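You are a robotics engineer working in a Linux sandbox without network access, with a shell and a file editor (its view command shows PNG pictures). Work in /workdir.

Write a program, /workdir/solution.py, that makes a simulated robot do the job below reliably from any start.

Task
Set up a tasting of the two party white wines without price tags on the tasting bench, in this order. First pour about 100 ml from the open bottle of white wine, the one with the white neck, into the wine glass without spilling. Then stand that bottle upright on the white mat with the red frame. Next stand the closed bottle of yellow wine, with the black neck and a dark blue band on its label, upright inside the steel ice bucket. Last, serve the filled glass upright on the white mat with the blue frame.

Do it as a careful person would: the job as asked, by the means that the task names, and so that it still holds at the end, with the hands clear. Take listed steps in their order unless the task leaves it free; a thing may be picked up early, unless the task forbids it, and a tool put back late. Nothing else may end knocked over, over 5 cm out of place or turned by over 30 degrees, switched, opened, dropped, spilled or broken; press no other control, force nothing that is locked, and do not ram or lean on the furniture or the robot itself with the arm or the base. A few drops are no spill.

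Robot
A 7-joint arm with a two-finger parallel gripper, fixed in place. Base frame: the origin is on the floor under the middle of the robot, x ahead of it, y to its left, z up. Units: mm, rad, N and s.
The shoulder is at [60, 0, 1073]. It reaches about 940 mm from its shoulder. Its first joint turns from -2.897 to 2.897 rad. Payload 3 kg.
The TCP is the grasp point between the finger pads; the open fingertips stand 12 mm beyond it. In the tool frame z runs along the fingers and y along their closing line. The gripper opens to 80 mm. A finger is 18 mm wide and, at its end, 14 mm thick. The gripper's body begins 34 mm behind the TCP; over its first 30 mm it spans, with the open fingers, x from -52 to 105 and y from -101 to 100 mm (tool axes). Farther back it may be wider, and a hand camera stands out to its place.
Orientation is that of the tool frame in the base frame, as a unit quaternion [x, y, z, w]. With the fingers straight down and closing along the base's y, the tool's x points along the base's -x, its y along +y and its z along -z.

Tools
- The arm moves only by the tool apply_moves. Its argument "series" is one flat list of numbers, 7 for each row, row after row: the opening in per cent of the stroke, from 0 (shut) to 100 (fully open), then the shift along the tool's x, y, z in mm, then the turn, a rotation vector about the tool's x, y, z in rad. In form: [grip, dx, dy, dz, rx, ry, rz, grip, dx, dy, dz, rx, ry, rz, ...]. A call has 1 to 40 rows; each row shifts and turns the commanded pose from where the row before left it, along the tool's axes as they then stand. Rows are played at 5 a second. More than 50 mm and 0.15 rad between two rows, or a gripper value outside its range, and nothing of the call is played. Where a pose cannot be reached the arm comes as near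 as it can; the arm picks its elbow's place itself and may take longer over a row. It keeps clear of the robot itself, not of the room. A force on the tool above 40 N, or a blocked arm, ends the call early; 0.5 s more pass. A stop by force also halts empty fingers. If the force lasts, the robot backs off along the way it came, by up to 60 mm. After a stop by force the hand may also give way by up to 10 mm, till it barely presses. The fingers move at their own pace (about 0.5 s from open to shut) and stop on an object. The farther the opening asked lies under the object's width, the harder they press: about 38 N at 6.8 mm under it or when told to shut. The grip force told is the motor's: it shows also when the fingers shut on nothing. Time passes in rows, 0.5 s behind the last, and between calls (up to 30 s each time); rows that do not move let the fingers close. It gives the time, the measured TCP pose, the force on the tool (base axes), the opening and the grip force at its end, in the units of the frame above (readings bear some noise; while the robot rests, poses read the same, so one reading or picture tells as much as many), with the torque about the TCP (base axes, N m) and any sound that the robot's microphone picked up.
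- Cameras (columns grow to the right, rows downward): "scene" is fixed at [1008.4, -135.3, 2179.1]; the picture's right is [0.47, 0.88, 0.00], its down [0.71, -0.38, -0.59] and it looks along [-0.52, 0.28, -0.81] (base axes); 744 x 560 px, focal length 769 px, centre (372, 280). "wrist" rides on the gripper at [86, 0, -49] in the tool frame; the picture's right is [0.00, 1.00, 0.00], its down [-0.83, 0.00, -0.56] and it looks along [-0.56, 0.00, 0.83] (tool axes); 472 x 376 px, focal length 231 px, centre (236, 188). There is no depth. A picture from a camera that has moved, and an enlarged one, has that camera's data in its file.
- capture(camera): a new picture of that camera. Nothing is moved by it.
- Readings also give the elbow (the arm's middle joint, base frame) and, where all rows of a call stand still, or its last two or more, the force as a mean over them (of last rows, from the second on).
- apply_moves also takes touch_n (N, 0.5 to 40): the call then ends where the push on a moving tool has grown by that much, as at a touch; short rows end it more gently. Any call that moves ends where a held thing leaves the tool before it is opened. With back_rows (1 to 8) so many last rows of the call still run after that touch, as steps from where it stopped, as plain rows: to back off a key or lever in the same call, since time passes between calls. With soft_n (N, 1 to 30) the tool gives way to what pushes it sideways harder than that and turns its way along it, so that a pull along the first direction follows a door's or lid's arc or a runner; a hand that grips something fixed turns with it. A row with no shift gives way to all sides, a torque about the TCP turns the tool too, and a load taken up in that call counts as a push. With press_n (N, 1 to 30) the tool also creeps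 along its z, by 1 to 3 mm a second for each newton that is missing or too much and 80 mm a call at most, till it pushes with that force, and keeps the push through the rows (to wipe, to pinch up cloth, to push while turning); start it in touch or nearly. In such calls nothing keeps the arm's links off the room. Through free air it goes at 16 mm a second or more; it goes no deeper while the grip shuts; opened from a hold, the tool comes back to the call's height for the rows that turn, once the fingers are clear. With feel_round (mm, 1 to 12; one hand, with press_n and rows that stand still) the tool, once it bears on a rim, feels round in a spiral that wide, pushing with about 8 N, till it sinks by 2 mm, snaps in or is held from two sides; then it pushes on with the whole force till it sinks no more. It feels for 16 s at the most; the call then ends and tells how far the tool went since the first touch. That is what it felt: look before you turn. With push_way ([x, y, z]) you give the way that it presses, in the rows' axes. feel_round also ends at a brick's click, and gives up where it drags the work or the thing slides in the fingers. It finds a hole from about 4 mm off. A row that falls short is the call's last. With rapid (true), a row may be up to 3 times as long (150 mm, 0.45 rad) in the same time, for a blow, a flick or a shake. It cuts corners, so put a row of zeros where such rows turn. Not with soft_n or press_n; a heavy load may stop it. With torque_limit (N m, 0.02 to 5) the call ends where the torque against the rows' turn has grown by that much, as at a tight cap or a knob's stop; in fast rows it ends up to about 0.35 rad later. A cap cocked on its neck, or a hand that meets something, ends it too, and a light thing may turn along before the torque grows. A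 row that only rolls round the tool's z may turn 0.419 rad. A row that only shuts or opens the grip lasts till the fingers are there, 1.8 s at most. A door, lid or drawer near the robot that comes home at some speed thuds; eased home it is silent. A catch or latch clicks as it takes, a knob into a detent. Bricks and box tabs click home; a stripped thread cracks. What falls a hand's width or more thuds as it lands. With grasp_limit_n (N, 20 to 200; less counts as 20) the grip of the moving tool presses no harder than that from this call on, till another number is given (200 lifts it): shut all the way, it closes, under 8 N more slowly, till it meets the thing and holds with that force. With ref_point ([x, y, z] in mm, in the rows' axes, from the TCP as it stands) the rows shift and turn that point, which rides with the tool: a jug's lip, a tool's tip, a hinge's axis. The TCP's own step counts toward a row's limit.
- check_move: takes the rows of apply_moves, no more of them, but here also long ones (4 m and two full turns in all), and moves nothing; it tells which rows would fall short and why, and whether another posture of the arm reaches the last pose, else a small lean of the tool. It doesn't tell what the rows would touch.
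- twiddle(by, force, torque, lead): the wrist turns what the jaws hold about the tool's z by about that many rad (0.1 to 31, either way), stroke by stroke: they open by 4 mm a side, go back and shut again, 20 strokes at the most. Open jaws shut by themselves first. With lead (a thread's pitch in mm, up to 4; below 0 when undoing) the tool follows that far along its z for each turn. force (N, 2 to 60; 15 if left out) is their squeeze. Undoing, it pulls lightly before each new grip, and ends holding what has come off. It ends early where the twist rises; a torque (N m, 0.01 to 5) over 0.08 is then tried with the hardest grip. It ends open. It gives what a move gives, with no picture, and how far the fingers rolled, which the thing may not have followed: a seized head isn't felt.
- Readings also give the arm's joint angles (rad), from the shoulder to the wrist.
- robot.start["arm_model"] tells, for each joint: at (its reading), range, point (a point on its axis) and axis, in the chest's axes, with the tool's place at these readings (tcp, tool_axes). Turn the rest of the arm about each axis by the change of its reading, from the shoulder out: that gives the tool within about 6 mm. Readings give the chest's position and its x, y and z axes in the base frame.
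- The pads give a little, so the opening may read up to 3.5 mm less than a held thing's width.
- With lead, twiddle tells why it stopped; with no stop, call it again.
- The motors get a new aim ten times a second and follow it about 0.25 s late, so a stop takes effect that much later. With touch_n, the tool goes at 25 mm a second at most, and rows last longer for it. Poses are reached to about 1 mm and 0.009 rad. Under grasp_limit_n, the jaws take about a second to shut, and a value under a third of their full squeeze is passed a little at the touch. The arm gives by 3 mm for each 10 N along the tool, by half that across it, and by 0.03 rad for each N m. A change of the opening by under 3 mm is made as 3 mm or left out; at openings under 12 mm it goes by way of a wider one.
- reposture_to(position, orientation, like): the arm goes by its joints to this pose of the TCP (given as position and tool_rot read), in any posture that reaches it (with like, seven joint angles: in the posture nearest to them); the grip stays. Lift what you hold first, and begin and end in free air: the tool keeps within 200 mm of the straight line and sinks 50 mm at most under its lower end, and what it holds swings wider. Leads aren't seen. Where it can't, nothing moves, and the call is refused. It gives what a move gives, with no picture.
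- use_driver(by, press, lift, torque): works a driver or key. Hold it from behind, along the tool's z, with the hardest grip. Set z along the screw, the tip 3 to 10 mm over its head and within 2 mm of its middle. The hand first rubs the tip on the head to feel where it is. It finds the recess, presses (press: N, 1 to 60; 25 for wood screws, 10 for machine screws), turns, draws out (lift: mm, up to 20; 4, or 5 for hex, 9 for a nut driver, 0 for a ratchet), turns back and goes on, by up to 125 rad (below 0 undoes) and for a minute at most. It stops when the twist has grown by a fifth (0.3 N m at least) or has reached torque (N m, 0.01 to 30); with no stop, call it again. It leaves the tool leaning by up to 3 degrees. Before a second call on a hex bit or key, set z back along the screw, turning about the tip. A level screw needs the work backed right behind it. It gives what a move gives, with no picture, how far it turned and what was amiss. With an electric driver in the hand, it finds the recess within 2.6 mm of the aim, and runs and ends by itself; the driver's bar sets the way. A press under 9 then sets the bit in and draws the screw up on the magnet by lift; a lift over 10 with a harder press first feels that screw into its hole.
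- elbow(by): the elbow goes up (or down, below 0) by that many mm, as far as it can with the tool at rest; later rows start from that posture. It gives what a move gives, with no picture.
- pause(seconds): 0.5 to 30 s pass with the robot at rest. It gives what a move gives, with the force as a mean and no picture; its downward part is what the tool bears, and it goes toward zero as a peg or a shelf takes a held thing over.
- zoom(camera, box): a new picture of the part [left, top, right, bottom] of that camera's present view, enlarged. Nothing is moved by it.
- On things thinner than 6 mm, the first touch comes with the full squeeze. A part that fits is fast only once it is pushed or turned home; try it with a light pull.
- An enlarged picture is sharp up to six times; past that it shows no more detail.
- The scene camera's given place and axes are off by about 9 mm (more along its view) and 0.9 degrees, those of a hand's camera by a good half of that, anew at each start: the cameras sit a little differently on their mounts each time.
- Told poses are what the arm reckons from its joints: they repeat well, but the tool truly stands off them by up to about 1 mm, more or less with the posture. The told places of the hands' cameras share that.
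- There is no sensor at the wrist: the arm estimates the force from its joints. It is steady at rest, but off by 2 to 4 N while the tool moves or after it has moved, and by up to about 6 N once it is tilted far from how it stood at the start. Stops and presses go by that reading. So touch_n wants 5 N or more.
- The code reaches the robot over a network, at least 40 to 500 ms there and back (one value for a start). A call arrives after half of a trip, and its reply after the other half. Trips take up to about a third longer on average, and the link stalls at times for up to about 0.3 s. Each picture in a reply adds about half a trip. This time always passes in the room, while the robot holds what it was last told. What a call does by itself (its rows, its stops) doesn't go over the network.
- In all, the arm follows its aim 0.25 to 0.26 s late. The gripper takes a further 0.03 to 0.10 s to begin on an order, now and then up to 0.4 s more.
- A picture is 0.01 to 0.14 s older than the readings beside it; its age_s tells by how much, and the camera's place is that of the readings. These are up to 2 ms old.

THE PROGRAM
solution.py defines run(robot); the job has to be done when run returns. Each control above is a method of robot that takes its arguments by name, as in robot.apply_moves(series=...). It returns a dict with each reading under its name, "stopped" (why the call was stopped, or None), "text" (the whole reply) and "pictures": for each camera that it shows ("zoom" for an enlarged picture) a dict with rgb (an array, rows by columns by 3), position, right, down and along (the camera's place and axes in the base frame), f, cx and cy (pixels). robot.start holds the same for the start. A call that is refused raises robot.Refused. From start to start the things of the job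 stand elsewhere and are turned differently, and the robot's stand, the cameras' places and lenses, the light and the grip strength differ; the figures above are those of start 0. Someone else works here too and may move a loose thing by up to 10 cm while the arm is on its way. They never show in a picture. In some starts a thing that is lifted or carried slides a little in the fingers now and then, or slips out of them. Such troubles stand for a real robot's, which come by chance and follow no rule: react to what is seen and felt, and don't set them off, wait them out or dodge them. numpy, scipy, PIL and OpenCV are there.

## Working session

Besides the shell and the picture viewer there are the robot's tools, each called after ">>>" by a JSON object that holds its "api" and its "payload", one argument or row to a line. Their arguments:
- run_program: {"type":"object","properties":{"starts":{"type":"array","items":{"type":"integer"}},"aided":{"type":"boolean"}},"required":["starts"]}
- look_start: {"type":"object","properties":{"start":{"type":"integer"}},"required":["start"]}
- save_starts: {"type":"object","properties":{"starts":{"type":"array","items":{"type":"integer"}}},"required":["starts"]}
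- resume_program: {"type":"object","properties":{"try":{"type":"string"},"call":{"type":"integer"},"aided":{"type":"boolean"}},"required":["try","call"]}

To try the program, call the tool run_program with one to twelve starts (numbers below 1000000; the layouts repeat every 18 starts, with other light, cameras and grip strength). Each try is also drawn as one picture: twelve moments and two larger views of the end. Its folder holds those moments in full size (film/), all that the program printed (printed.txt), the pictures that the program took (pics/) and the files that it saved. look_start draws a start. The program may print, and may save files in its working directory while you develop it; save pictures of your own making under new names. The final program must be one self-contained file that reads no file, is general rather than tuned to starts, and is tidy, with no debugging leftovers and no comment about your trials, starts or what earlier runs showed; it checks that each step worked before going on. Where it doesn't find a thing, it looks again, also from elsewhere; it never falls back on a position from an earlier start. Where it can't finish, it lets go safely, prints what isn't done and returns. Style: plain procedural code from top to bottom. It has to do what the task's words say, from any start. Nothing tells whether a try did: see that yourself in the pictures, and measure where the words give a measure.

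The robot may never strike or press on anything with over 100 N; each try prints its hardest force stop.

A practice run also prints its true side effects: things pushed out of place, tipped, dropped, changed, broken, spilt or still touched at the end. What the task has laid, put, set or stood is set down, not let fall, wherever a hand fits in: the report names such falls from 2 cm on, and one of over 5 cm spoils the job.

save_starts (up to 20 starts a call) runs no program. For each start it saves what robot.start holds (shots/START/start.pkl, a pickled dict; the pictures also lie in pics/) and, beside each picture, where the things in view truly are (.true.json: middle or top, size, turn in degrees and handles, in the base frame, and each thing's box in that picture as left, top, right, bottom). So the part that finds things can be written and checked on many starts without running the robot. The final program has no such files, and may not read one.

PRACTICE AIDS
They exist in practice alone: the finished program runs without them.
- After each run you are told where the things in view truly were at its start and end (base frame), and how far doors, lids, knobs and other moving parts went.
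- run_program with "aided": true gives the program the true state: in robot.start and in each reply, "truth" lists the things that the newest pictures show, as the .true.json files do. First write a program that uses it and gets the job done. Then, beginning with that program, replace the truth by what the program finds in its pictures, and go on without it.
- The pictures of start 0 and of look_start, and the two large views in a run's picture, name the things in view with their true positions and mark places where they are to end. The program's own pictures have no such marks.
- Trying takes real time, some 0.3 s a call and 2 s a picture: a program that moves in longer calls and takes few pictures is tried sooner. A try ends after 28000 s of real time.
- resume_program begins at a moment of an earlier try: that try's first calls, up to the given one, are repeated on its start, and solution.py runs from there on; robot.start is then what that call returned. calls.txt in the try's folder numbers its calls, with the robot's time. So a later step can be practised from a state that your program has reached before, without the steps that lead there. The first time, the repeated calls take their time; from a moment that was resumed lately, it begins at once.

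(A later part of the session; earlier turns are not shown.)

```bash
cd /workdir && sed -n 420,800p solution.py
```

```text
def tool_pose(job):
    return np.array(job.reading["position"], float), Rotation.from_quat(job.reading["tool_rot"]).as_matrix()


def capture(job, camera):
    return make_view(job, job.robot.capture(camera=camera)["pictures"][camera], camera)


def expected_view(job, camera):
    """What a camera's view would be now, for aiming: its pixels are those of the start."""
    picture = dict(job.robot.start["pictures"][camera])
    if camera == "wrist":
        place, axes = tool_pose(job)
        swing = axes @ Rotation.from_quat(job.robot.start["tool_rot"]).as_matrix().T
        picture["position"] = place + swing @ (np.array(picture["position"]) - job.robot.start["position"])
        picture.update({key: swing @ picture[key] for key in ("right", "down", "along")})
    return make_view(job, picture, camera)


def close_ups(job, name, foot, reach, cameras=("scene", "wrist"), axis=UP):
    """Enlarged pictures of the space within reach of a thing, from the cameras that can see enough of it."""
    wide, top = np.max(SHAPES[name]["solids"], 0) if name in SHAPES else (62, 0)
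    ring = heading(np.arange(12) * np.pi / 6) * (wide + reach)
    points = foot + ring + np.linspace(0, top + min(reach, 40) * 0.7, 5)[:, None, None] * axis
    views = []
    for camera in cameras:
        whole = expected_view(job, camera)
        if in_sight(job, whole, name, points).mean() > 0.12:
            pixels, size = project(job, whole, points)[0], np.array(whole.rgb.shape[1::-1])
            low, high = np.clip(pixels.min((0, 1)), 0, size), np.clip(pixels.max((0, 1)), 0, size)
            share = np.clip(((high - low) / size).max(), 1 / 6, 1)
            low = np.clip((low + high - share * size) / 2, 0, (1 - share) * size)
            box = [int(round(value)) for value in (*low, *(low + share * size))]
            views.append(make_view(job, job.robot.zoom(camera=camera, box=box)["pictures"]["zoom"], camera))
    return views


def peak(places, scores):
    """The middle of the best-scoring places."""
    best = places[scores.argmax()]
    weights = np.maximum(scores - 0.9 * scores.max(), 0) * (np.linalg.norm(places - best, axis=1) < 4)
    return weights @ places / weights.sum() if weights.any() else best


def judge(job, name, foot, doubt=0.0):
    """Look closely at a thing said to stand at foot: its score (None if hidden) and its refined foot.

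    doubt is taken off the evidence, so it counts the more the less of the thing is in sight.
    """
    views = close_ups(job, name, foot, 20)
    if not views:
        return None, foot
    if name in MATS:
        score, better, _ = find_mat(job, views, name, foot, 10)
        rim = foot + heading(np.arange(16) * np.pi / 8)[None] * 45
        seen = max(in_sight(job, view, name, rim).mean() for view in views)
        return (score * GOOD_MATCH / GOOD_MAT - doubt if seen > 0.5 else None), better
    for span, step, tolerance in ((10, 2, 1.5), (3, 0.5, 0.5)):
        feet = grid(foot, span, step)
        total, seen = match(job, views, name, feet, tolerance)
        scores = total / np.maximum(seen, 0.5)
        foot = peak(feet, scores)
    return (scores.max() - doubt / seen.mean() if seen.mean() > 0.4 else None), foot


def candidates(job, views, name, middle, span):
    """The few likeliest places for a thing within span of middle."""
    if name in MATS:
        return [find_mat(job, views, name, middle, span)[1]]
    feet = grid(middle, span, 5)
    feet = feet[(polar(feet)[0] > 250) & (polar(feet)[0] < 950)]
    for other, foot in job.at.items():
        if other in SHAPES and other != name and {name, other} != {"bucket", "closed bottle"}:
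            feet = feet[np.linalg.norm(feet - foot, axis=1) > 30 + SHAPES[other]["solids"][0][0] * 0.8]
    total, seen = match(job, views, name, feet, 2.0)
    scores, found = total / (seen + 1), []
    for _ in range(3):
        found.append(feet[scores.argmax()])
        scores[np.linalg.norm(feet - found[-1], axis=1) < 25] = -1
    return found


def search(job, views, name, middle, span):
    """Note the thing's place if one of the likeliest places in the views stands a close look.

    Stray edges fit part of a slim outline somewhere by chance, so such a find has to be clearer.
    """
    for foot in candidates(job, views, name, middle, span) if views else []:
        score, foot = judge(job, name, foot, doubt=0.05 if name == "bucket" else 0.14)
        if score is not None and score > GOOD_MATCH:
            job.at[name] = foot
            return True
    return False


def recheck(job, name):
    """Bring a thing's place up to date. True if it was seen, None if its place is hidden, False if it is gone."""
    score, foot = judge(job, name, job.at[name])
    if score is not None and score > GOOD_MATCH:
        job.at[name] = foot
        return True
    if search(job, close_ups(job, name, job.at[name], 115), name, job.at[name], 125):
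        return True
    return None if score is None else False


def loose_things(job):
    """The things and mats that are neither held nor done with."""
    return [name for name in job.at if name not in job.settled and (job.load is None or name != job.load.name)]


def changed(job, goal):
    """Look at the goal and the loose things again: whether one of them has been moved.

    One that can't be found from here stops the step, unless that was a false alarm before.
    """
    moved = False
    for name in loose_things(job):
        if name in SHAPES or name == goal:
            before = job.at[name]
            if recheck(job, name) is False and name not in job.doubted:
                job.doubted.append(name)
                raise Trouble(f"the {name} is not where it was")
            moved |= np.linalg.norm(job.at[name] - before) > 8
    return moved


def measure_load(job):
    """See how far the load has slid and leant in the fingers. False if the scene camera can't tell."""
    load, grasp, (place, axes) = job.load, job.load.grasp, tool_pose(job)
    views = close_ups(job, load.name, place + axes @ load.foot - 25 * axes @ load.axis, 40, ["scene"], axes @ load.axis)
    best = np.array([grasp.slide / 2 - 2, 0.0, 0.0, 0.0])
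    for spans, steps, tolerance in (((grasp.slide / 2 + 4, 3, 0, grasp.lean), (2, 3, 1, 1), 1.5),
                                    ((2, 1.5, 1.5, min(grasp.lean, 1)), (1, 1.5, 1.5, 0.25), 0.6)):
        ticks = [np.arange(-span, span + step / 2, step) for span, step in zip(spans, steps)]
        trials = best + np.stack(np.meshgrid(*ticks), -1).reshape(-1, 4)
        slide, depth, aside, lean = trials.T
        stances = attitude(np.column_stack([0 * lean, grasp.pitch + np.radians(lean), 0 * lean]))
        feet = np.column_stack([0 * aside, aside, grasp.depth + depth])
        feet -= (grasp.height + slide)[:, None] * stances[:, 2]
        total, seen = match(job, views, load.name, place + feet @ axes.T, tolerance, stances @ axes.T)
        scores = total / np.maximum(seen, 0.5)
        k = (scores - 0.004 * (depth ** 2 + lean ** 2)).argmax()
        best = trials[k]
    if scores[k] < SURE_MATCH or seen[k] < 0.4:
        return False
    load.foot, load.axis = feet[k] * [1, 0, 1], stances[k, 2]
    return True


def slid(job):
    """Look at the load: whether it has slid so far that its way has to be planned anew."""
    foot = job.load.foot
    return measure_load(job) and np.linalg.norm(job.load.foot - foot) > 15


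def wall_colours(job):
    """The colours on the far wall of the glass, a row for each of LEVELS; not a number where it is hidden."""
    foot = job.at["glass"]
    for view in close_ups(job, "glass", foot, 12, ["scene"]):
        wall = far_wall(foot, frame(job, view)[0], LEVELS, 60)
        colours = sample(cv2.GaussianBlur(np.log(view.rgb + 15), (0, 0), 0.0004 * view.f), project(job, view, wall)[0])
        return np.where(in_sight(job, view, "glass", wall)[..., None], colours, np.nan)
    return np.full((len(LEVELS), 60, 3), np.nan)


def wine_seen(job, colours):
    """The wine in the glass, from the level up to which its wall's colours differ from those when it was empty.

    None if no level shows, or one that is far from what has been poured.
    """
    change = colours - job.empty
    visible = np.isfinite(change[..., 0])
    change = np.nan_to_num(change)
    shade = change.mean(-1)
    strength = np.clip((np.linalg.norm(change - shade[..., None], axis=-1) + abs(shade) / 4) / 0.12, 0, 1)
    rows = strength.sum(1) / np.maximum(visible.sum(1), 1)
    steps = np.correlate(rows, np.repeat([1, 0, -1], [12, 1, 12]) / 12, "valid")
    k = steps.argmax()
    if steps[k] < 0.25 or rows[:k + 12].mean() < 0.45 or visible[k:].sum(1)[:45].min() < 15:
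        return None
    seen = np.interp(LEVELS[k + 12], GLASS_LEVELS, GLASS_VOLUMES)
    return seen if -45 < seen - job.poured < 70 else None


# ---------------------------------------------------------------- planning

BODY = SimpleNamespace(
    height=115,                 # of the fingers on the thing
    depth=5,                    # of its axis beyond the TCP
    pitch=0.0,                  # of the fingers
    width=72,                   # between them
    lost=66,                    # width under which they no longer hold it there
    opening=80,                 # on the way in and out
    leave=230,                  # least height at which they are drawn back
    spare=20,                   # how far the thing may slide in them and still be held well
    slide=85,                   # how far it can slide at most
    lean=9)                     # degrees that it may come to lean in them
NECK = SimpleNamespace(
    height=243, depth=0, pitch=0.35, width=29, lost=3, opening=64, leave=0, spare=22, slide=55, lean=0)
STEM = SimpleNamespace(
    height=67, depth=5, pitch=0.0, width=7, lost=3, opening=48, leave=0, spare=60, slide=55, lean=0)
CAUGHT = SimpleNamespace(**{**vars(NECK), "depth": BODY.depth, "pitch": BODY.pitch})  # after a slip off the body
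STAND_OFF = 85                  # from a grasp back to where the fingers are clear of the thing
CARRY_HEIGHTS = (100, 230, 325)  # of a carried thing's foot over the bench; the last clears all things
OFFSETS = np.radians(np.arange(-120, 121, 7.5))  # of the fingers' azimuth from the line out from the shoulder
POUR_TILTS = np.radians([66, 82, 100])
TIGHT = 5.0                     # cost from which a route leaves little room
LIMIT = 1e3                     # cost of a route that can't be taken


def gaps(job, q, width, load, target):
    """For rows of joint angles: the room left to each obstacle, and how far low parts stray into the clutter."""
    middles, radii, parts = robot_balls(job.arm, q, width, load)
    radii = radii + 12 * (parts == "arm")
    under = middles[..., 2] - radii - job.bench
    room = [under[:, parts != "load"].min(1) + 8,
            (np.linalg.norm(middles[..., :2] - MAST[:2], axis=-1) - radii - MAST[2]).min(1) + 8,
            (polar(middles)[0] - radii)[:, parts != "arm"].min(1) - 130]
    for name, foot in job.at.items():
        if name in SHAPES and (load is None or name != load.name):
            counted = {"hand": name != target or load is not None, "load": name != target, "arm": True}
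            wide, top = np.array(SHAPES[name]["solids"]).T[:, :, None, None]
            across = np.linalg.norm(middles[..., :2] - foot[:2], axis=-1) - wide
            above = middles[..., 2] - foot[2] - top
            apart = np.hypot(np.maximum(across, 0), np.maximum(above, 0)) + np.minimum(np.maximum(across, above), 0)
            room.append((apart - radii)[..., [counted[part] for part in parts]].min((0, 2)))
    stray = np.clip((85 - under) / 30, 0, 1) * (polar(middles)[0] + radii - 700)
    return np.stack(room, 1), stray[:, parts != "load"].max(1)


def follow(job, q, route, width, load=None, target=None):
    """Take the arm's model along a batch of routes: the joint angles at their ends, and their costs."""
    room, stray, slack, worst = np.inf, 0.0, np.inf, 0.0
    for start, end in zip(route, route[1:]):
        span = abs(end - start).reshape(-1, 6).max(0)
        count = int(max(span[:3].max() / 40, span[3:].max() / 0.2)) + 1
        for share in np.arange(1, count + 1) / count:
            pose = np.broadcast_to(start + (end - start) * share, (len(q), 6))
            q, miss = solve(job.arm, q, pose[:, :3], attitude(pose[:, 3:]), 3)
            here, astray = gaps(job, q, width, load, target)
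            room, stray, worst = np.minimum(room, here), np.maximum(stray, astray), np.maximum(worst, miss)
            slack = np.minimum(slack, np.minimum(q - job.arm.range[:, 0], job.arm.range[:, 1] - q).min(1))
            slack = np.minimum(slack, np.minimum(q[:, 3] - 0.55, abs(q[:, 5]) / 2))
    cost = 4 * np.exp(-np.maximum(room, -30) / 10).sum(1) + 2 * np.exp(-slack / 0.12) + stray / 150
    return q, cost + LIMIT * ((room.min(1) < 2) | (worst > 0.004))


def cheapest(routes, cost, **others):
    """The cheapest of a batch of routes, with its cost and its entries of the other arrays."""
    best = cost.argmin()
    return SimpleNamespace(route=[np.broadcast_to(pose, (len(cost), 6))[best] for pose in routes], cost=cost[best],
                           **{key: values[best] for key, values in others.items()})


def backed(pose, by=STAND_OFF):
    """Grasp pose(s) drawn level back until the fingers are clear."""
    return pose - np.concatenate([by * heading(pose[..., 3]), np.zeros_like(pose[..., 3:])], -1)


def leaving(job, pose, grasp):
    """Grasp pose(s) raised to where the open fingers have room round the thing."""
    return at_height(pose, np.maximum(pose[..., 2], job.bench + grasp.leave))


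def way_up(job, pose):
    """From pose(s) straight up over all things, then to a perch, away from the mast, for changing the posture."""
    bearing = polar(pose)[1]
    offset = (pose[..., 3] - bearing + np.pi) % (2 * np.pi) - np.pi
    swing = np.minimum(bearing, 1.0) - bearing
    perch = at_height(pose, job.bench + 510)
    perch[..., :2] = SHOULDER + 570 * heading(bearing + swing)[..., :2]
    perch[..., 3] += swing + np.sign(offset) * 0.9 - offset
    return [at_height(pose, job.bench + 400), perch]


def held(name, grasp):
    """A thing as a load: its foot and axis in the tool frame when it is taken as planned."""
    axis = attitude([0, grasp.pitch, 0]).T @ UP
    return SimpleNamespace(name=name, grasp=grasp, axis=axis, foot=grasp.depth * UP - grasp.height * axis)


def plan_pick(job, load, side, swivel):
    """The best way down to a thing, with the fingers turned to one side; its route starts at the perch."""
    bearing = polar(job.at[load.name])[1]
    hold = poses(job.at[load.name], bearing + OFFSETS[OFFSETS * side > 0], load.grasp.pitch, tip=load.foot)
    seed = [bearing - 0.4 * side - swivel, 0.4, swivel, 1.8, 1.6 * side, 1.5, 0.65 * side]
    q, _ = solve(job.arm, np.tile(seed, (len(hold), 1)), hold[:, :3], attitude(hold[:, 3:]), 20)
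    route = [hold, backed(hold), *way_up(job, backed(hold))]
    top, first = follow(job, q, route[:2], load.grasp.opening, target=load.name)
    top, second = follow(job, top, route[1:], load.grasp.opening)
    return cheapest(route[::-1], first + second, q=q, entry=top)


def carry_options(job, pose, load, goal):
    """Azimuths to arrive with at goal, each with a TCP height to carry the load at."""
    azimuths = polar(goal)[1] + OFFSETS
    azimuths += np.round((pose[3] - azimuths) / (2 * np.pi)) * 2 * np.pi
    heights = job.bench + np.array(CARRY_HEIGHTS) - (attitude([0, pose[4], 0]) @ load.foot)[2]
    return [values.ravel() for values in np.meshgrid(azimuths[abs(azimuths - pose[3]) < 2.6], heights)]


def way_across(pose, ends, heights):
    """From pose straight up to each of the heights, and across to over each of the ends."""
    return [pose, at_height(np.tile(pose, (len(ends), 1)), heights), at_height(ends, heights)]


def over_glass(job, load, azimuth, tilt):
    """Pose(s) that hold the open bottle's lip over the glass at this tilt, whose sign is the way it rolls."""
    side = np.sign(tilt)
    over = 205 + 15 + 2 * np.maximum(0, 82 - np.degrees(abs(tilt)))
    point = job.at["glass"] + np.multiply.outer(over, UP) + heading(azimuth + side * np.pi / 2) * 10
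    pose = poses(point, azimuth, 0.0, tilt, tip=load.foot + 293 * load.axis)
    pose[..., :3] -= attitude(pose[..., 3:])[..., 1] * 11 * np.asarray(side)[..., None]
    return pose


def hidden_share(job, q, load):
    """For rows of joint angles: how much of the wine's level the robot and its load hide from the scene camera."""
    middles, radii, _ = robot_balls(job.arm, q, load.grasp.width, load)
    lines = far_wall(job.at["glass"], job.eye, np.array([115.0, 150.0]), 5).reshape(-1, 3) - job.eye
    length = np.linalg.norm(lines, axis=1)
    along = (middles - job.eye) @ (lines / length[:, None]).T
    outside = ((middles - job.eye) ** 2).sum(-1) - (radii + 3) ** 2
    return ((along < length) & (along ** 2 > outside[..., None])).any(1).mean(1)


def plan_pour(job, q, pose, load):
    """The best way from pose to the glass; its route ends with the bottle upright beside the glass."""
    azimuths, heights = np.tile(carry_options(job, pose, load, job.at["glass"]), 2)
    sides = np.repeat([-1, 1], len(heights) // 2)
    tilted = [over_glass(job, load, azimuths, sides * tilt) for tilt in POUR_TILTS]
    route = way_across(pose, tilted[0] * [1, 1, 1, 1, 1, 0], heights)
    q, first = follow(job, np.tile(q, (len(heights), 1)), route, load.grasp.width, load)
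    pouring, second = follow(job, q, [route[-1], *tilted[:2]], load.grasp.width, load)
    second = np.maximum(second, follow(job, pouring, tilted[1:], load.grasp.width, load)[1])
    cost = first + second + 4 * hidden_share(job, pouring, load) ** 2 + (heights.max() - heights) / 150
    return cheapest(route, cost, q=q, side=sides)


def upright_pitch(load):
    """The fingers' pitch that holds the load upright."""
    return np.arctan2(-load.axis[2], load.axis[0])


def plan_place(job, q, pose, load, spot, into=None):
    """The best way from pose to set the load down on spot and to leave; its route ends where it stands."""
    azimuths, heights = carry_options(job, pose, load, spot)
    down = poses(spot, azimuths, upright_pitch(load), tip=load.foot)
    route = [*way_across(pose, down, heights), down]
    q, across = follow(job, np.tile(q, (len(heights), 1)), route[:-1], load.grasp.width, load)
    q, lower = follow(job, q, route[-2:], load.grasp.width, load, into)
    after = SimpleNamespace(**{**vars(job), "at": {**job.at, load.name: spot}})
    left = leaving(job, down, load.grasp)
    clear, back = follow(after, q, [down, left, backed(left)], load.grasp.opening, target=load.name)
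    _, rise = follow(after, clear, [backed(left), *way_up(job, backed(left))], load.grasp.opening)
    return cheapest(route, across + lower + back + rise + (heights.max() - heights) / 150, q=q)


def plan_step(job, load, spot, into=None, pouring=False):
    """The way to pick a thing that makes the pick, the pouring if any, and the setting down cheapest."""
    ways = [plan_pick(job, load, side, swivel) for side in (-1, 1) for swivel in (0.0, 0.6, -0.6)]
    ways.sort(key=lambda way: way.cost)
    best = ways[0]
    for way in ways:
        way.total, last = way.cost, way
        if way is best or way.cost < min(best.total - 1, LIMIT):
            if pouring:
                last = plan_pour(job, last.q, last.route[-1], load)
                way.total += last.cost
            cost = plan_place(job, last.q, last.route[-1], load, spot, into).cost
            way.total += min(cost, TIGHT) if pouring else cost
            best = min(best, way, key=lambda plan: plan.total)
    return best


# ---------------------------------------------------------------- moving

def note(job, reply):
    """Keep a reply's readings, and raise if the load has gone."""
    job.reading = reply
```

```bash
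cd /workdir && sed -n 800,1281p solution.py
```

```text
    job.reading = reply
    if job.load is not None and reply["width"] < job.load.grasp.lost:
        raise Trouble(f"the {job.load.name} slipped out of the fingers")
    return reply


def send(job, places, attitudes, **options):
    """One call that takes the tool from where it stands through these places and attitudes."""
    place, axes = tool_pose(job)
    series = []
    for next_place, next_axes in zip(places, attitudes):
        twist = Rotation.from_matrix(axes.T @ next_axes).as_rotvec()
        series += [float(value) for value in (job.opening / 0.8, *axes.T @ (next_place - place), *twist)]
        place, axes = next_place, next_axes
    return job.robot.apply_moves(series=series, **options)


def play(job, path, **options):
    """One call through a list of poses."""
    path = np.array(path)
    reply = send(job, path[:, :3], attitude(path[:, 3:]), **options)
    job.pose = np.concatenate([reply["position"], path[-1, 3:]])
    return note(job, reply)


def move(job, *route, pace=40.0, **options):
    """Go through the poses of a route, easing in and out of each leg; pace is the longest row."""
    for goal in route:
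        for _ in range(3):
            place, axes = tool_pose(job)
            start = np.concatenate([place, angles_near(axes, job.pose[3:])])
            start[3] += np.round((goal[3] - start[3]) / (2 * np.pi)) * 2 * np.pi
            rows = max(np.linalg.norm(goal[:3] - place) / pace, np.linalg.norm(goal[3:] - start[3:]) / (pace / 320))
            count = min(int(rows * np.pi / 2) + 1, 40)
            shares = (1 - np.cos(np.arange(1, count + 1) / count * np.pi)) / 2
            reply = play(job, start + shares[:, None] * (goal - start), **options)
            if reply["stopped"] or np.linalg.norm(job.pose[:3] - goal[:3]) < 5:
                break
        if reply["stopped"] or np.linalg.norm(job.pose[:3] - goal[:3]) >= 5:
            raise Trouble(f"a move ended early: {reply['stopped'] or 'out of reach'}")


def angles_near(axes, angles):
    """Azimuth, pitch and roll of these tool axes, counted the same way round as angles."""
    exact = Rotation.from_matrix(axes @ LEVEL_TOOL.T).as_euler("ZYX")
    return angles + (exact - angles + np.pi) % (2 * np.pi) - np.pi


def set_fingers(job, opening, steps=1, **options):
    series = []
    for job.opening in np.linspace(job.reading["width"], opening, steps + 1)[1:]:
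        series += [float(job.opening / 0.8), 0, 0, 0, 0, 0, 0]
    note(job, job.robot.apply_moves(series=series + series[-7:] * 2, **options))


def reposture(job, pose, q):
    """Go by the joints, in short stages that stay over all things, to a high pose in the posture q."""
    for stage in np.linspace(joints(job), q, int(abs(q - joints(job)).max() / 1.2) + 2)[1:]:
        path = np.linspace(joints(job), stage, 25)[1:]
        places, axes, _, _ = forward(job.arm, path)
        middles, radii, parts = robot_balls(job.arm, path, job.opening)
        lowest = (middles[..., 2] - radii)[:, parts == "hand"].min(1)
        places += np.maximum(job.bench + 400 - lowest, 0)[:, None] * UP
        try:
            reply = job.robot.reposture_to(position=places[-1].tolist(), like=stage.tolist(),
                                           orientation=Rotation.from_matrix(axes[-1]).as_quat().tolist())
        except job.robot.Refused:
            reply = send(job, places, axes)
        if note(job, reply)["stopped"] or np.linalg.norm(reply["position"] - places[-1]) > 20:
            raise Trouble("the arm could not change its posture")
    job.pose = pose.copy()


def unwind(job):
    """From a posture with the elbow swung aside: hand high to the front, wrist unrolled, elbow up."""
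    place, axes = tool_pose(job)
    distance, bearing = polar(place)
    swing = np.clip(bearing, -1.0, 1.0) - bearing
    roll = job.arm.range[6].mean() - joints(job)[6]
    stages = np.linspace([bearing, distance, place[2] - job.bench, 0], [bearing + swing, 490, 460, swing - roll], 41)
    places = [on_bench(job, azimuth, reach) + height * UP for azimuth, reach, height, _ in stages[1:]]
    note(job, send(job, places, turn(stages[1:, 3:] * UP) @ axes))
    note(job, job.robot.elbow(by=200))


def overlook(job, point, slant=0.0):
    """Hold the wrist camera high over the bench, looking at point from the robot's side turned by slant."""
    psi = polar(point)[1] + slant
    out = point[:2] - SHOULDER - 170 * heading(psi)[:2]
    out *= np.clip(np.linalg.norm(out), 330, 470) / np.linalg.norm(out)
    pose = poses(np.append(SHOULDER + out, job.bench + 460), psi + np.pi, np.pi / 2)
    bearing = polar(pose)[1]
    seed = np.array([[bearing, -0.2, 0, 1.7, 0, 1.7, (bearing - psi + np.pi) % (2 * np.pi) - np.pi]])
    reposture(job, pose, solve(job.arm, seed, pose[None, :3], attitude(pose[None, 3:]), 20)[0][0])


# ---------------------------------------------------------------- the survey

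def on_bench(job, azimuth, distance):
    """The point at the bench's height that lies this way from the shoulder."""
    return np.append(SHOULDER, job.bench) + distance * heading(azimuth)


def sight_mats(job, whole, guesses):
    """Close looks at the mats from a view's camera, where they are guessed to be or else seem to be in it."""
    sightings = []
    for name in MATS:
        guess = guesses[name] if name in guesses else find_mat(job, [whole], name, on_bench(job, 0.4, 370), 750)[1]
        for view in close_ups(job, name, guess, 45, [whole.camera]):
            score, foot, yaw = find_mat(job, [view], name, guess, 60)
            if score > GOOD_MAT:
                sightings.append((view, name, foot, yaw))
                guesses.setdefault(name, foot)
    return sightings


def survey(job):
    """Calibrate the cameras on the mats' frames, then find the things."""
    job.at, guesses = {}, {}
    views = [capture(job, "wrist"), capture(job, "scene")]
    sightings = sight_mats(job, views[1], guesses)
    if abs(joints(job)[2]) > 0.8:
        unwind(job)
    for k, slant in enumerate((-1.1, 0.0, 1.1, 0.5, -0.5, 1.4, -1.4)):
        overlook(job, np.mean(list(guesses.values()), 0) if guesses else on_bench(job, 0.6 + slant, 550), slant)
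        views.append(capture(job, "wrist"))
        sightings += sight_mats(job, views[-1], guesses)
        counts = [sum(name == seen and view.camera == "wrist" for view, seen, *_ in sightings) for name in MATS]
        if k >= 2 and min(counts) >= 2:
            break
    if min(counts) == 0:
        raise Trouble("a mat was not found")
    sightings += sight_mats(job, capture(job, "scene"), guesses)
    if calibrate(job, sightings) > 1.0:
        raise Trouble("the cameras disagree about the mats")
    middle = (job.at["red mat"] + job.at["blue mat"]) / 2
    for name in SHAPES:
        found = search(job, views, name, middle, 700)
        for swing in (-0.5, 0.5, 0.0, -0.9):
            if not found:
                overlook(job, on_bench(job, polar(middle)[1] + swing, 620))
                views += [capture(job, "wrist"), capture(job, "scene")]
                found = search(job, views, name, middle, 700)
        if not found:
            raise Trouble(f"the {name} was not found")
    feet = [job.at[name] for name in SHAPES if name != "bucket"]
    job.spots = [(one + other) / 2 for k, one in enumerate(feet) for other in feet[k:]]


def find_again(job, name):
    """See a thing from above, from several sides if need be."""
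    for slant in (0.0, -1.0, 1.0):
        overlook(job, job.at[name], slant)
        if recheck(job, name):
            return
    if not search(job, [capture(job, "wrist"), capture(job, "scene")], name, job.at[name], 400):
        raise Trouble(f"the {name} is not to be seen standing")


# ---------------------------------------------------------------- picking and placing

def withdraw(job):
    """Open the fingers, draw them back from what stands between them, and rise."""
    if job.load is not None:
        grasp, job.load = job.load.grasp, None
        set_fingers(job, grasp.opening, 4)
        move(job, leaving(job, job.pose, grasp), pace=14)
    nearest = min(np.linalg.norm(job.at[name][:2] - job.pose[:2]) for name in SHAPES if name != "bucket")
    move(job, backed(job.pose, np.clip(STAND_OFF + 10 - nearest, 0, STAND_OFF)), pace=14)
    move(job, *way_up(job, job.pose))


def pick(job, load, plan, goal):
    """Take a thing by the planned route. False if things turn out to stand otherwise than planned."""
    perch, above, before, hold = plan.route
    reposture(job, perch, plan.entry)
    job.opening = load.grasp.opening
    move(job, above)
    if changed(job, goal):
        move(job, perch)
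        return False
    move(job, before)
    if changed(job, goal):
        move(job, above, perch)
        return False
    hold = poses(job.at[load.name], hold[3], hold[4], tip=load.foot)
    move(job, backed(hold))
    move(job, hold, pace=12)
    job.load = load
    set_fingers(job, 0.0)
    if abs(job.reading["width"] - load.grasp.width) > 6:
        withdraw(job)
        raise Trouble(f"the fingers did not close on the {load.name}")
    return True


def touch_down(job, down):
    """Lower the load until the bench bears it: at the pose down, or, as after a slide, twice at the same height."""
    felt = np.inf
    for _ in range(10):
        note(job, job.robot.pause(seconds=0.8))
        heights = np.arange(job.pose[2] - 1.2, down[2] - 16, -1.2)[:40]
        if not len(heights):
            break
        if play(job, [at_height(down, z) for z in heights], touch_n=6)["stopped"]:
            if job.pose[2] < down[2] + 6 or felt - job.pose[2] < 2.5:
                return
            felt = job.pose[2]
    raise Trouble(f"the {job.load.name} met nothing to stand on")


def set_down(job, spot, measured=False):
    """Stand the load on the spot under it, withdraw and see that it stands.

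    Unless its place in the fingers has been measured, the bench is felt for from higher up.
    """
    load = job.load
    down, level = poses(spot, job.pose[3], upright_pitch(load), tip=load.foot), spot[2] + load.grasp.height
    move(job, at_height(down, down[2] + 25 if measured else level + load.grasp.slide + 10), pace=15)
    touch_down(job, at_height(down, level))
    job.at[load.name] = spot
    withdraw(job)
    find_again(job, load.name)


def holds_well(job):
    """Lift the load and look at it. If it has slid far, or to where it is slimmer, stand it back."""
    load, foot, width = job.load, job.load.foot, job.reading["width"]
    move(job, at_height(job.pose, job.pose[2] + CARRY_HEIGHTS[0]), pace=25)
    measure_load(job)
    if np.linalg.norm(load.foot - foot) < load.grasp.spare and width - job.reading["width"] < 1.6:
        return True
    print(f"Setback: the {load.name} slid in the fingers.")
    set_down(job, job.at[load.name])
    return False


def spot_for(job, goal):
    """Where a thing's foot is when it stands at the goal."""
    return job.at[goal] + (BUCKET_FLOOR if goal == "bucket" else MAT_TOP) * UP


def put(job, goal=None, spot=None):
    """Carry the load to its goal, or to a free spot, set it down and withdraw."""
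    load = job.load
    for _ in range(6):
        plan = plan_place(job, joints(job), job.pose, load, spot_for(job, goal) if goal else spot, goal)
        if plan.cost >= LIMIT:
            raise Trouble(f"no room to set the {load.name} down")
        _, lifted, over, down = plan.route
        move(job, lifted, pace=25)
        if changed(job, goal) | slid(job):
            continue
        move(job, over, pace=25)
        if changed(job, goal):
            continue
        measured = measure_load(job)
        spot = spot_for(job, goal) if goal else spot
        move(job, poses(spot + (load.grasp.slide + 10) * UP, down[3], upright_pitch(load), tip=load.foot), pace=25)
        if not changed(job, goal):
            break
        move(job, over, pace=25)
    else:
        raise Trouble("things keep moving")
    measured |= measure_load(job)
    set_down(job, spot_for(job, goal) if goal else spot, measured)


def free_spots(job, name):
    """Places on the bench where a thing may stand for a while."""
    return [spot for spot in job.spots
            if all(np.linalg.norm(spot - foot) > (190 if other == "bucket" else 120)
                   for other, foot in job.at.items() if other != name)]


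def park(job):
    """Set the load down where it came from or on a free spot, whichever leaves the most room."""
    spots = [job.at[job.load.name], *free_spots(job, job.load.name)]
    put(job, spot=min(spots, key=lambda spot: plan_place(job, joints(job), job.pose, job.load, spot).cost))


def choose(job, load, goal, pouring):
    """How to take a thing, and the free spot to take it to first if the direct way is too tight, else None."""
    plan = plan_step(job, load, spot_for(job, goal), goal, pouring)
    best, stage = plan.total, None
    for spot in free_spots(job, load.name):
        if best > 2 * TIGHT + 3 * pouring and np.linalg.norm(spot - job.at[load.name]) > 60:
            first = plan_step(job, load, spot)
            if first.total + TIGHT < min(best, LIMIT):
                there = SimpleNamespace(**{**vars(job), "at": {**job.at, load.name: spot}})
                total = first.total + TIGHT + plan_step(there, load, spot_for(job, goal), goal, pouring).total
                if total < best:
                    best, plan, stage = total, first, spot
    if best >= LIMIT:
        raise Trouble(f"no room to handle the {load.name}")
    return plan, stage


def take(job, name, grasp, goal, pouring=False):
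    """Get a thing into the hand in such a way that it can go to its goal. The last tries accept a slide."""
    for left in reversed(range(8)):
        load = held(name, grasp)
        plan, stage = choose(job, load, goal, pouring)
        if pick(job, load, plan, goal) and (left < 3 or holds_well(job)):
            if stage is None:
                return
            put(job, spot=stage)
    raise Trouble(f"the {name} could not be taken")


def bring(job, name, grasp, goal):
    """Stand a thing at its goal and see that it is there."""
    if job.load is None:
        take(job, name, grasp, goal)
    put(job, goal)
    recheck(job, goal)
    if np.linalg.norm(job.at[name][:2] - job.at[goal][:2]) > (35 if goal == "bucket" else 20):
        raise Trouble(f"the {name} did not get to the {goal}")
    job.settled += [name, goal]


# ---------------------------------------------------------------- pouring

SERVING = 100.0
ENOUGH = 93.0                   # a glass that holds less is topped up
TOO_LITTLE = 85.0
NEWTONS_PER_ML = 0.00973
AFTER_RUN = 1.0                 # seconds that the wine runs on until the bottle is tipped back
# What one more degree of tilt lets out of the bottle at most, from these tilts on.
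TILT_DEGREES, TILT_YIELDS = (68, 74, 78, 81, 84), (8, 14, 25, 37, 45)


def watch_flow(job, began):
    """The ml a second that leave the bottle, from its loss of weight while the arm rests.

    The force reading jumps whenever the arm stirs, so only readings with a steady level force count.
    If the glass is seen to be about to hold a serving, the rise of its level tells the flow at once.
    """
    steady = []
    for _ in range(12):
        reply = note(job, job.robot.pause(seconds=0.5))
        now = np.array([*reply["mean force"], reply["time_s"]])
        steady = [then for then in steady if np.linalg.norm(then[:2] - now[:2]) < 0.09] + [now]
        if len(steady) > 2 and steady[-1][3] - steady[0][3] > 3.0:
            break
        seen = wine_seen(job, wall_colours(job)) if job.poured > SERVING / 2 else None
        if seen is not None:
            flow = (seen - job.poured) / (reply["time_s"] - began)
            if seen + AFTER_RUN * flow > SERVING:
                return flow
    _, _, weights, times = np.array(steady).T
    return np.polyfit(times, weights, 1)[0] / NEWTONS_PER_ML if len(steady) > 2 else 0.0


def dose(job, azimuth, side):
    """Tip the bottle on in steps until the glass holds a serving; then tip it back and let the wine settle.

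    The level in the glass counts where it shows, else the weight that the bottle has lost.
    """
    move(job, over_glass(job, job.load, azimuth, side * job.tilt), pace=8)
    if not job.poured:
        job.empty = wall_colours(job)
    flow, amount = 0.0, 0.0
    while job.tilt < POUR_TILTS[-1] and job.poured + AFTER_RUN * flow < SERVING - 4:
        began = job.reading["time_s"]
        missing = min(SERVING - job.poured - 4 * flow, 45)
        if missing > 3:
            job.tilt += np.radians(min(missing / np.interp(np.degrees(job.tilt) + 0.5, TILT_DEGREES, TILT_YIELDS), 3))
            play(job, [over_glass(job, job.load, azimuth, side * job.tilt)])
        trickle, flow = max(amount, 0), watch_flow(job, began)
        amount = flow * (job.reading["time_s"] - began)
        if job.poured or flow > 2.0:
            job.poured += amount if job.poured else amount + trickle
        colours = wall_colours(job)
        job.poured = wine_seen(job, colours) or job.poured
        if not job.poured:
            job.empty = colours
    play(job, [over_glass(job, job.load, azimuth, side * angle) for angle in job.tilt - np.radians([4, 8, 12, 15])])
    note(job, job.robot.pause(seconds=3.0))
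    job.poured = max(job.poured - 10, wine_seen(job, wall_colours(job)) or job.poured + AFTER_RUN * flow)
    job.tilt -= np.radians(0.3)     # so that topping up begins gently


def pour(job):
    """Bring the held bottle over the glass and pour what is missing of a serving."""
    load = job.load
    for _ in range(6):
        plan = plan_pour(job, joints(job), job.pose, load)
        if plan.cost >= LIMIT:
            raise Trouble("no room to pour")
        _, lifted, over = plan.route
        move(job, lifted, pace=25)
        if changed(job, "glass") | slid(job):
            continue
        move(job, over, pace=25)
        if changed(job, "glass") | slid(job):
            continue
        move(job, over_glass(job, load, over[3], plan.side * POUR_TILTS[0]), pace=25)
        if not changed(job, "glass"):
            break
        move(job, over, pace=25)
    else:
        raise Trouble("things keep moving")
    measure_load(job)
    for _ in range(3):
        if job.poured < ENOUGH:
            dose(job, over[3], plan.side)
    move(job, over, pace=25)


def serve_wine(job):
    """Take the open bottle and pour from it; it stays in the hand if it can go on to its mat from there."""
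    if job.poured < TOO_LITTLE:
        take(job, "open bottle", BODY, "red mat", pouring=True)
        pour(job)
        if job.poured < TOO_LITTLE:
            raise Trouble("too little wine came out")
        if plan_place(job, joints(job), job.pose, job.load, spot_for(job, "red mat"), "red mat").cost > TIGHT:
            park(job)


# ---------------------------------------------------------------- the job

TRIES = 5
STEPS = (
    ("find the things", survey),
    ("pour the wine", serve_wine),
    ("stand the open bottle on the red mat", bring, "open bottle", NECK, "red mat"),
    ("stand the closed bottle in the bucket", bring, "closed bottle", NECK, "bucket"),
    ("serve the glass on the blue mat", bring, "glass", STEM, "blue mat"),
)


def free_hand(job):
    """Set down what is held, and bring the hand up clear of all things.

    A bottle that has slipped until the fingers are on its shoulder stands already. One that they have
    caught by the neck may hang a little, so it is lowered where it is.
    """
    load, width = job.load, job.reading["width"]
    if load is not None and width >= load.grasp.lost:
        height = job.bench + CARRY_HEIGHTS[1] + load.grasp.height
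        move(job, at_height(job.pose, max(job.pose[2], height)) * [1, 1, 1, 1, 1, 0], pace=25)
        park(job)
    elif load is not None:
        job.at[load.name] = np.append(job.pose[:2], job.bench)
        if abs(width - CAUGHT.width) < 7 and job.pose[2] > job.bench + CAUGHT.height:
            job.load = held(load.name, CAUGHT)
            touch_down(job, at_height(job.pose, job.bench + CAUGHT.height))
        withdraw(job)
    elif job.spots and job.reading["position"][2] < job.bench + 390:
        withdraw(job)


def attempt(job, step, *arguments):
    """Carry out a step. After a setback free the hand, look at everything afresh and begin the step again."""
    for tried in range(1, TRIES + 1):
        try:
            if tried > 1:
                free_hand(job)
                for name in loose_things(job) if job.spots else []:
                    find_again(job, name)
            return step(job, *arguments)
        except (Trouble, job.robot.Refused) as trouble:
            print(f"Setback: {trouble}.")
            if tried == TRIES:
                free_hand(job)
                raise


def run(robot):
    job = SimpleNamespace(
        robot=robot, reading=robot.start, arm=arm_model(robot.start), pose=None, opening=80.0, load=None,
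        eye=np.array(robot.start["pictures"]["scene"]["position"]), fix={"wrist": np.zeros(6), "scene": np.zeros(6)},
        bench=BENCH_GUESS, at={}, spots=[], settled=[], doubted=[], poured=0.0, tilt=POUR_TILTS[0], empty=None)
    for done, (_, step, *arguments) in enumerate(STEPS):
        try:
            attempt(job, step, *arguments)
        except (Trouble, robot.Refused) as trouble:
            print(f"Stopped, as {trouble}. Not done: " + "; ".join(what for what, *_ in STEPS[done:]) + ".")
            return
    print(f"Done: about {job.poured:.0f} ml poured, both bottles and the glass in their places.")
```

```bash
cd /workdir && cat dev/probe.py | head -60; ls runs | tail -30; sed -n 45,70p runs/028_start125/calls.txt | cut -c1-220; echo; sed -n 50,66p runs/028_start133/calls.txt | cut -c1-220; cat dev/trace.py
```

```text
def run(robot):
    s=robot.start
    print({k:s.get(k) for k in ('time_s','position','wrist_force','ft_torque','width','grip_force','stopped')})
    print([l for l in s['text'].split('\n') if not l.startswith(('time_s','position','tool_rot','wrist_force','ft_t','width','grip_f','joint','elbow','chest','mean f'))])
    r=robot.capture(camera='wrist'); r['pictures']['wrist']['rgb']
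    r=robot.capture(camera='scene'); r['pictures']['scene']['rgb']
    print([(t['name'],t.get('centre'),t.get('tilt')) for t in r.get('truth',[]) if 'bottle' in t['name']])
027_start119
027_start121
028_start124
028_start125
028_start126
028_start127
028_start128
028_start129
028_start130
028_start131
028_start132
028_start133
028_start134
028_start135
029_start125
029_start133
029_start134
030_start133
031_start133
032_start133
033_start125
038_start1004
038_start1049
038_start134
039_start1004
039_start134
040_start134
041_start1021
041_start11
041_start134
45 43.0 s zoom
46 43.3 s zoom
47 43.6 s zoom
48 43.9 s zoom
49 44.3 s zoom
50 44.5 s zoom
51 45.6 s apply_moves
52 48.4 s apply_moves
53 49.9 s apply_moves
54 51.9 s apply_moves
55 52.1 s zoom
56 53.6 s apply_moves
57 55.8 s apply_moves
58 56.8 s apply_moves
59 59.1 s apply_moves
60 59.2 s zoom
61 59.5 s zoom
62 59.8 s zoom
63 60.2 s zoom
64 60.5 s zoom
65 62.7 s apply_moves
66 62.9 s zoom
67 63.1 s zoom
68 63.5 s zoom
69 63.8 s zoom
70 64.1 s zoom

50 44.1 s zoom
51 44.4 s zoom
52 44.6 s zoom
53 45.5 s apply_moves
54 48.6 s apply_moves
55 50.0 s apply_moves
56 52.6 s apply_moves
57 53.4 s apply_moves
58 54.4 s apply_moves
59 56.6 s apply_moves
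60 59.2 s apply_moves
61 60.0 s apply_moves
62 62.6 s apply_moves
63 63.9 s apply_moves
64 67.9 s apply_moves
65 69.7 s reposture_to
66 71.6 s reposture_to

# ======== dev instrumentation
INJECT=0
import time as _t, pickle as _pk, traceback as _tb
np.set_printoptions(precision=1,suppress=True,linewidth=200)
_LOG=open('trace.txt','w'); _D={'truth':{}, 'n':0,'views':[],'pour':[],'rt':{}}
def L(*a): print(*a,file=_LOG,flush=True)
def _names(things):
    out={}
    for t in things or []:
        c=np.array(t.get('centre',t.get('top')),float); n=t['name']
        if n=='white wine bottle':
            prev=_D['truth']; h=t['size'][2]
            n='open bottle' if h<294.5 else 'closed bottle'
        elif n=='wine glass': n='glass'
        elif n=='ice bucket': n='bucket'; c[2]=934
        elif n=='beer mat':
            job=_D.get('job'); 
            if job is None or 'red mat' not in job.at: continue
            n=min(MATS,key=lambda m:np.linalg.norm(_D['truth'].get(m,(job.at[m],))[0][:2]-c[:2]))
        out[n]=(c,t.get('tilt',0),t.get('foot_top_z'))
    return out
class _Rob:
    def __init__(s,r): s._r=r; s.start=r.start; s.Refused=r.Refused; _D['truth'].update(_names(r.start.get('truth')))
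    def __getattr__(s,k):
        f=getattr(s._r,k)
        def g(**kw):
            _D['n']+=1
            t0=_t.time()
            try: r=f(**kw); x=_D['rt'].setdefault(k+kw.get('camera',''),[0,0]); x[0]+=1; x[1]+=round(_t.time()-t0,2)
            except s.Refused as e: L('#',_D['n'],k,'REFUSED',e); raise
            job=_D.get('job')
            if 'position' in r:
                extra=[l for l in r['text'].split('\n') if not l.startswith(('time_s','position','tool_rot','wrist_force','ft_t','width','grip_f','joint','elbow','chest','mean f'))]
                L('#',_D['n'],k[:5],len(kw.get('series',[]))//7,'t',r['time_s'],r['position'],'F',r.get('mean force',r['wrist_force']),'T',r['ft_torque'],'w',r['width'],r['grip_force'],'q',r['joint angles'] if k!='pause' else '',extra or '')
            for n,(c,tilt,fz) in _names(r.get('truth')).items():
                old=_D['truth'].get(n)
                if job is not None and job.load is not None and job.load.name==n:
                    if 'position' in r:
                        R=Rotation.from_quat(r['tool_rot']).as_matrix(); loc=R.T@(c-r['position'])
                        if np.linalg.norm(loc-_D.get('loc',0))>1.8: L('   INHAND',n,loc,'tilt',tilt); _D['loc']=loc
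                elif old is not None and (np.linalg.norm(c-old[0])>1.5 or abs(tilt-old[1])>1): L('   MOVED',n,old[0],'->',c,'tilt',tilt,'at call',_D['n'])
                _D['truth'][n]=(c,tilt,fz)
            return r
        return g
def _wrap(name,after):
    f=globals()[name]
    def g(job,*a,**k):
        _D['job']=job; t=_t.time(); n0=_D['n']
        if after is None: L('>>',name,[x for x in a if isinstance(x,str)],'call',_D['n'])
        r=f(job,*a,**k)
        if after: after(job,a,r)
        return r
    globals()[name]=g
def _err(n,foot):
    t=_D['truth'].get(n); return (foot[:2]-t[0][:2]) if t else ''
_cu=close_ups
def close_ups(job,name,foot,reach,*a):
    v=_cu(job,name,foot,reach,*a); _D['last']=v
    _D['views'].append(dict(n=_D['n'],name=name,foot=foot,reach=reach,at=dict(job.at),truth=dict(_D['truth']),fix=job.fix,bench=job.bench,reading={k:x for k,x in job.reading.items() if k not in('pictures','truth')},load=job.load and vars(job.load).copy(),
        views=[{**vars(x),'rgb':cv2.imencode('.jpg',x.rgb.astype(np.uint8),[1,96])[1]} for x in v]))
    return v
_wrap('judge',lambda job,a,r:L('   judge',a[0],'call',_D['n'],''.join(v.camera[0] for v in _D['last']),None if r[0] is None else '%.2f'%r[0],r[1],'err',_err(a[0],r[1])))
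_wrap('calibrate',lambda job,a,r:L('   calib %.2f'%r,len(a[0]),'bench %.1f'%job.bench,job.fix['wrist']*np.repeat([1,1000],3),job.fix['scene']*np.repeat([1,1000],3)))
_wrap('choose',lambda job,a,r:L('   choose',a[0].name,a[1],'total %.1f'%r[0].total,'rel %.0f'%np.degrees(r[0].route[-1][3]-polar(job.at[a[0].name])[1]),'spot',r[1]))
_wrap('measure_load',lambda job,a,r:L('   load',job.load.name,r,job.load.foot,'lean %.1f'%np.degrees(upright_pitch(job.load)-job.load.grasp.pitch),'mid',job.load.foot+{'o':146.5,'c':148,'g':102.5}[job.load.name[0]]*job.load.axis,'true',_D.get('loc'),'call',_D['n']))
_wrap('watch_flow',lambda job,a,r:L('   flow tilt %.2f poured %.1f rate %.2f t %.1f'%(np.degrees(job.pose[5]),job.poured,r,job.reading['time_s'])))
_wrap('wine_seen',lambda job,a,r:L('   seen',r and '%.1f'%r,'weighed %.1f'%job.poured,'call',_D['n']))
_wrap('recheck',lambda job,a,r:r is True or L('   RECHECK',a[0],r))
_print=print
def print(*a,**k):
    _print(*a,**k)
    if 'file' not in k: L('PRINT',*a)
for _n in ('survey','pick','put','pour','touch_down','withdraw','find_again','bring','free_hand','park','holds_well'): _wrap(_n,None)
if INJECT:
    def _shift(job,name):
        for _ in range(50):
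            p=job.at[name]+heading(_D['rng'].uniform(0,6.28))*_D['rng'].uniform(50,100)
            if all(np.linalg.norm(p-f)>(100 if 'bucket' not in (n,name) else 160) for n,f in job.at.items() if n!=name) and 380<polar(p)[0]<760:
                L('INJECT',name,job.at[name],'->',p); job.at[name]=p; return
    def _inj(fname,what):
        f=globals()[fname]
        def g(job,*a,**k):
            rng=_D.setdefault('rng',np.random.default_rng(int(job.robot.start['pictures']['scene']['rgb'].sum())))
            n=what(job,a); key=(fname,n)
            if n and key not in _D:
                _D[key]=1
                if rng.random()<.35: _shift(job,n)
                elif fname!='take' and rng.random()<.12 and job.pose[2]<job.bench+job.load.grasp.height+10 and job.load.name!='glass':
                    L('INJECT drop'); l=job.load; job.load=None; set_fingers(job,l.grasp.opening); move(job,backed(job.pose,60),pace=14); move(job,at_height(job.pose,job.bench+325)); move(job,backed(job.pose,-60),pace=14); job.load=l; set_fingers(job,0.)
            return f(job,*a,**k)
        globals()[fname]=g
    _inj('take',lambda job,a:a[0]); _inj('put',lambda job,a:a and a[0]); _inj('pour',lambda job,a:'glass')
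TOPUP=0
if TOPUP:
    _dose=dose
    def dose(job,*a):
        global SERVING
        SERVING=100. if job.poured else 82.
        _dose(job,*a); SERVING=100.; L('DOSE END',job.poured); print('dose end %.0f'%job.poured)
STEPS=tuple((w,globals()[f.__name__],*a) for w,f,*a in STEPS)
_run=run
def run(robot):
    t=_t.time()
    try: _run(_Rob(robot))
    except Exception: L(_tb.format_exc()); print(_tb.format_exc()[-300:])
    job=_D['job']; L('poured %.0f'%job.poured,'real %.0fs'%(_t.time()-t))
    L('real',{k:(v[0],round(v[1])) for k,v in _D['rt'].items()},'cpu %.0f'%_t.process_time())
    _pk.dump(_D['views'],open('views.pkl','wb'))
```

```bash
cd /workdir && ls shots | tr '\n' ' ' | cut -c1-600; echo; cat runs/029_start125/printed.txt | cut -c1-600; echo; cat runs/029_start133/printed.txt | cut -c1-600; for d in 030_start133 031_start133 032_start133 033_start125; do echo $d; cat runs/$d/printed.txt | cut -c1-500; tail -3 runs/$d/calls.txt; done
```

```text
0 1 10 1000 1001 1002 1003 1004 1005 1006 1007 1008 1009 1010 1011 1012 1013 1014 1015 1016 1017 1018 1019 1020 1021 1022 1023 1024 1025 1026 1027 1028 1029 1030 1031 1032 1033 1034 1035 1036 1037 1038 1039 1040 1041 1042 1043 1044 1045 1046 1047 1048 1049 1050 1051 1052 1053 1054 1055 1056 1057 1058 1059 11 116 12 13 134 14 15 16 17 2 3 4 5 6 7 8 9 

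Done: about 97 ml poured, both bottles and the glass in their places.

Done: about 102 ml poured, both bottles and the glass in their places.
030_start133
{'time_s': 52.4, 'position': [68.4, 574.5, 1148.5], 'wrist_force': [0.3, -0.1, 1.6], 'ft_torque': [0.12, -0.51, 0.08], 'width': 51.1, 'grip_force': 23.9, 'stopped': None}
[]
[('white wine bottle', [69.0, 575.0, 1076.0], 0), ('white wine bottle', [397.0, 167.0, 1078.0], 0)]
56 52.4 s apply_moves
57 52.5 s capture
58 52.7 s capture
031_start133
{'time_s': 53.2, 'position': [68.4, 574.3, 1147.3], 'wrist_force': [-2.3, 3.6, 18.4], 'ft_torque': [0.25, -0.49, 0.2], 'width': 52.9, 'grip_force': 23.1, 'stopped': None}
[]
[('white wine bottle', [69.0, 575.0, 1076.0], 0), ('white wine bottle', [397.0, 167.0, 1078.0], 0)]
57 53.2 s apply_moves
58 53.3 s capture
59 53.5 s capture
032_start133
{'time_s': 53.5, 'position': [70.0, 573.3, 1129.8], 'wrist_force': [-0.8, 0.8, -13.3], 'ft_torque': [0.09, -0.46, 0.22], 'width': 69.5, 'grip_force': 23.9, 'stopped': None}
[]
[('white wine bottle', [71.0, 572.0, 1093.0], 2), ('white wine bottle', [397.0, 167.0, 1078.0], 0)]
58 53.5 s apply_moves
59 53.6 s capture
60 53.8 s capture
033_start125
{'time_s': 52.5, 'position': [173.4, 715.0, 1153.7], 'wrist_force': [3.6, -3.9, 8.4], 'ft_torque': [-0.26, -0.18, 0.08], 'width': 44.9, 'grip_force': 33.2, 'stopped': 'stopped in row 7: the held thing left the tool; the commanded pose is now the measured one'}
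['stopped in row 7: the held thing left the tool; the commanded pose is now the measured one']
[('white wine bottle', [176.0, 716.0, 1076.0], 0), ('white wine bottle', [339.0, 218.0, 1078.0], 0)]
54 52.5 s apply_moves
55 52.7 s capture
56 52.9 s capture
```

>>> {"api": "save_starts", "payload": {
  "starts": [125,133]
}}

```text
shots/125: start.pkl, pics/000_scene.true.json, pics/000_wrist.true.json
shots/133: start.pkl, pics/000_scene.true.json, pics/000_wrist.true.json
```

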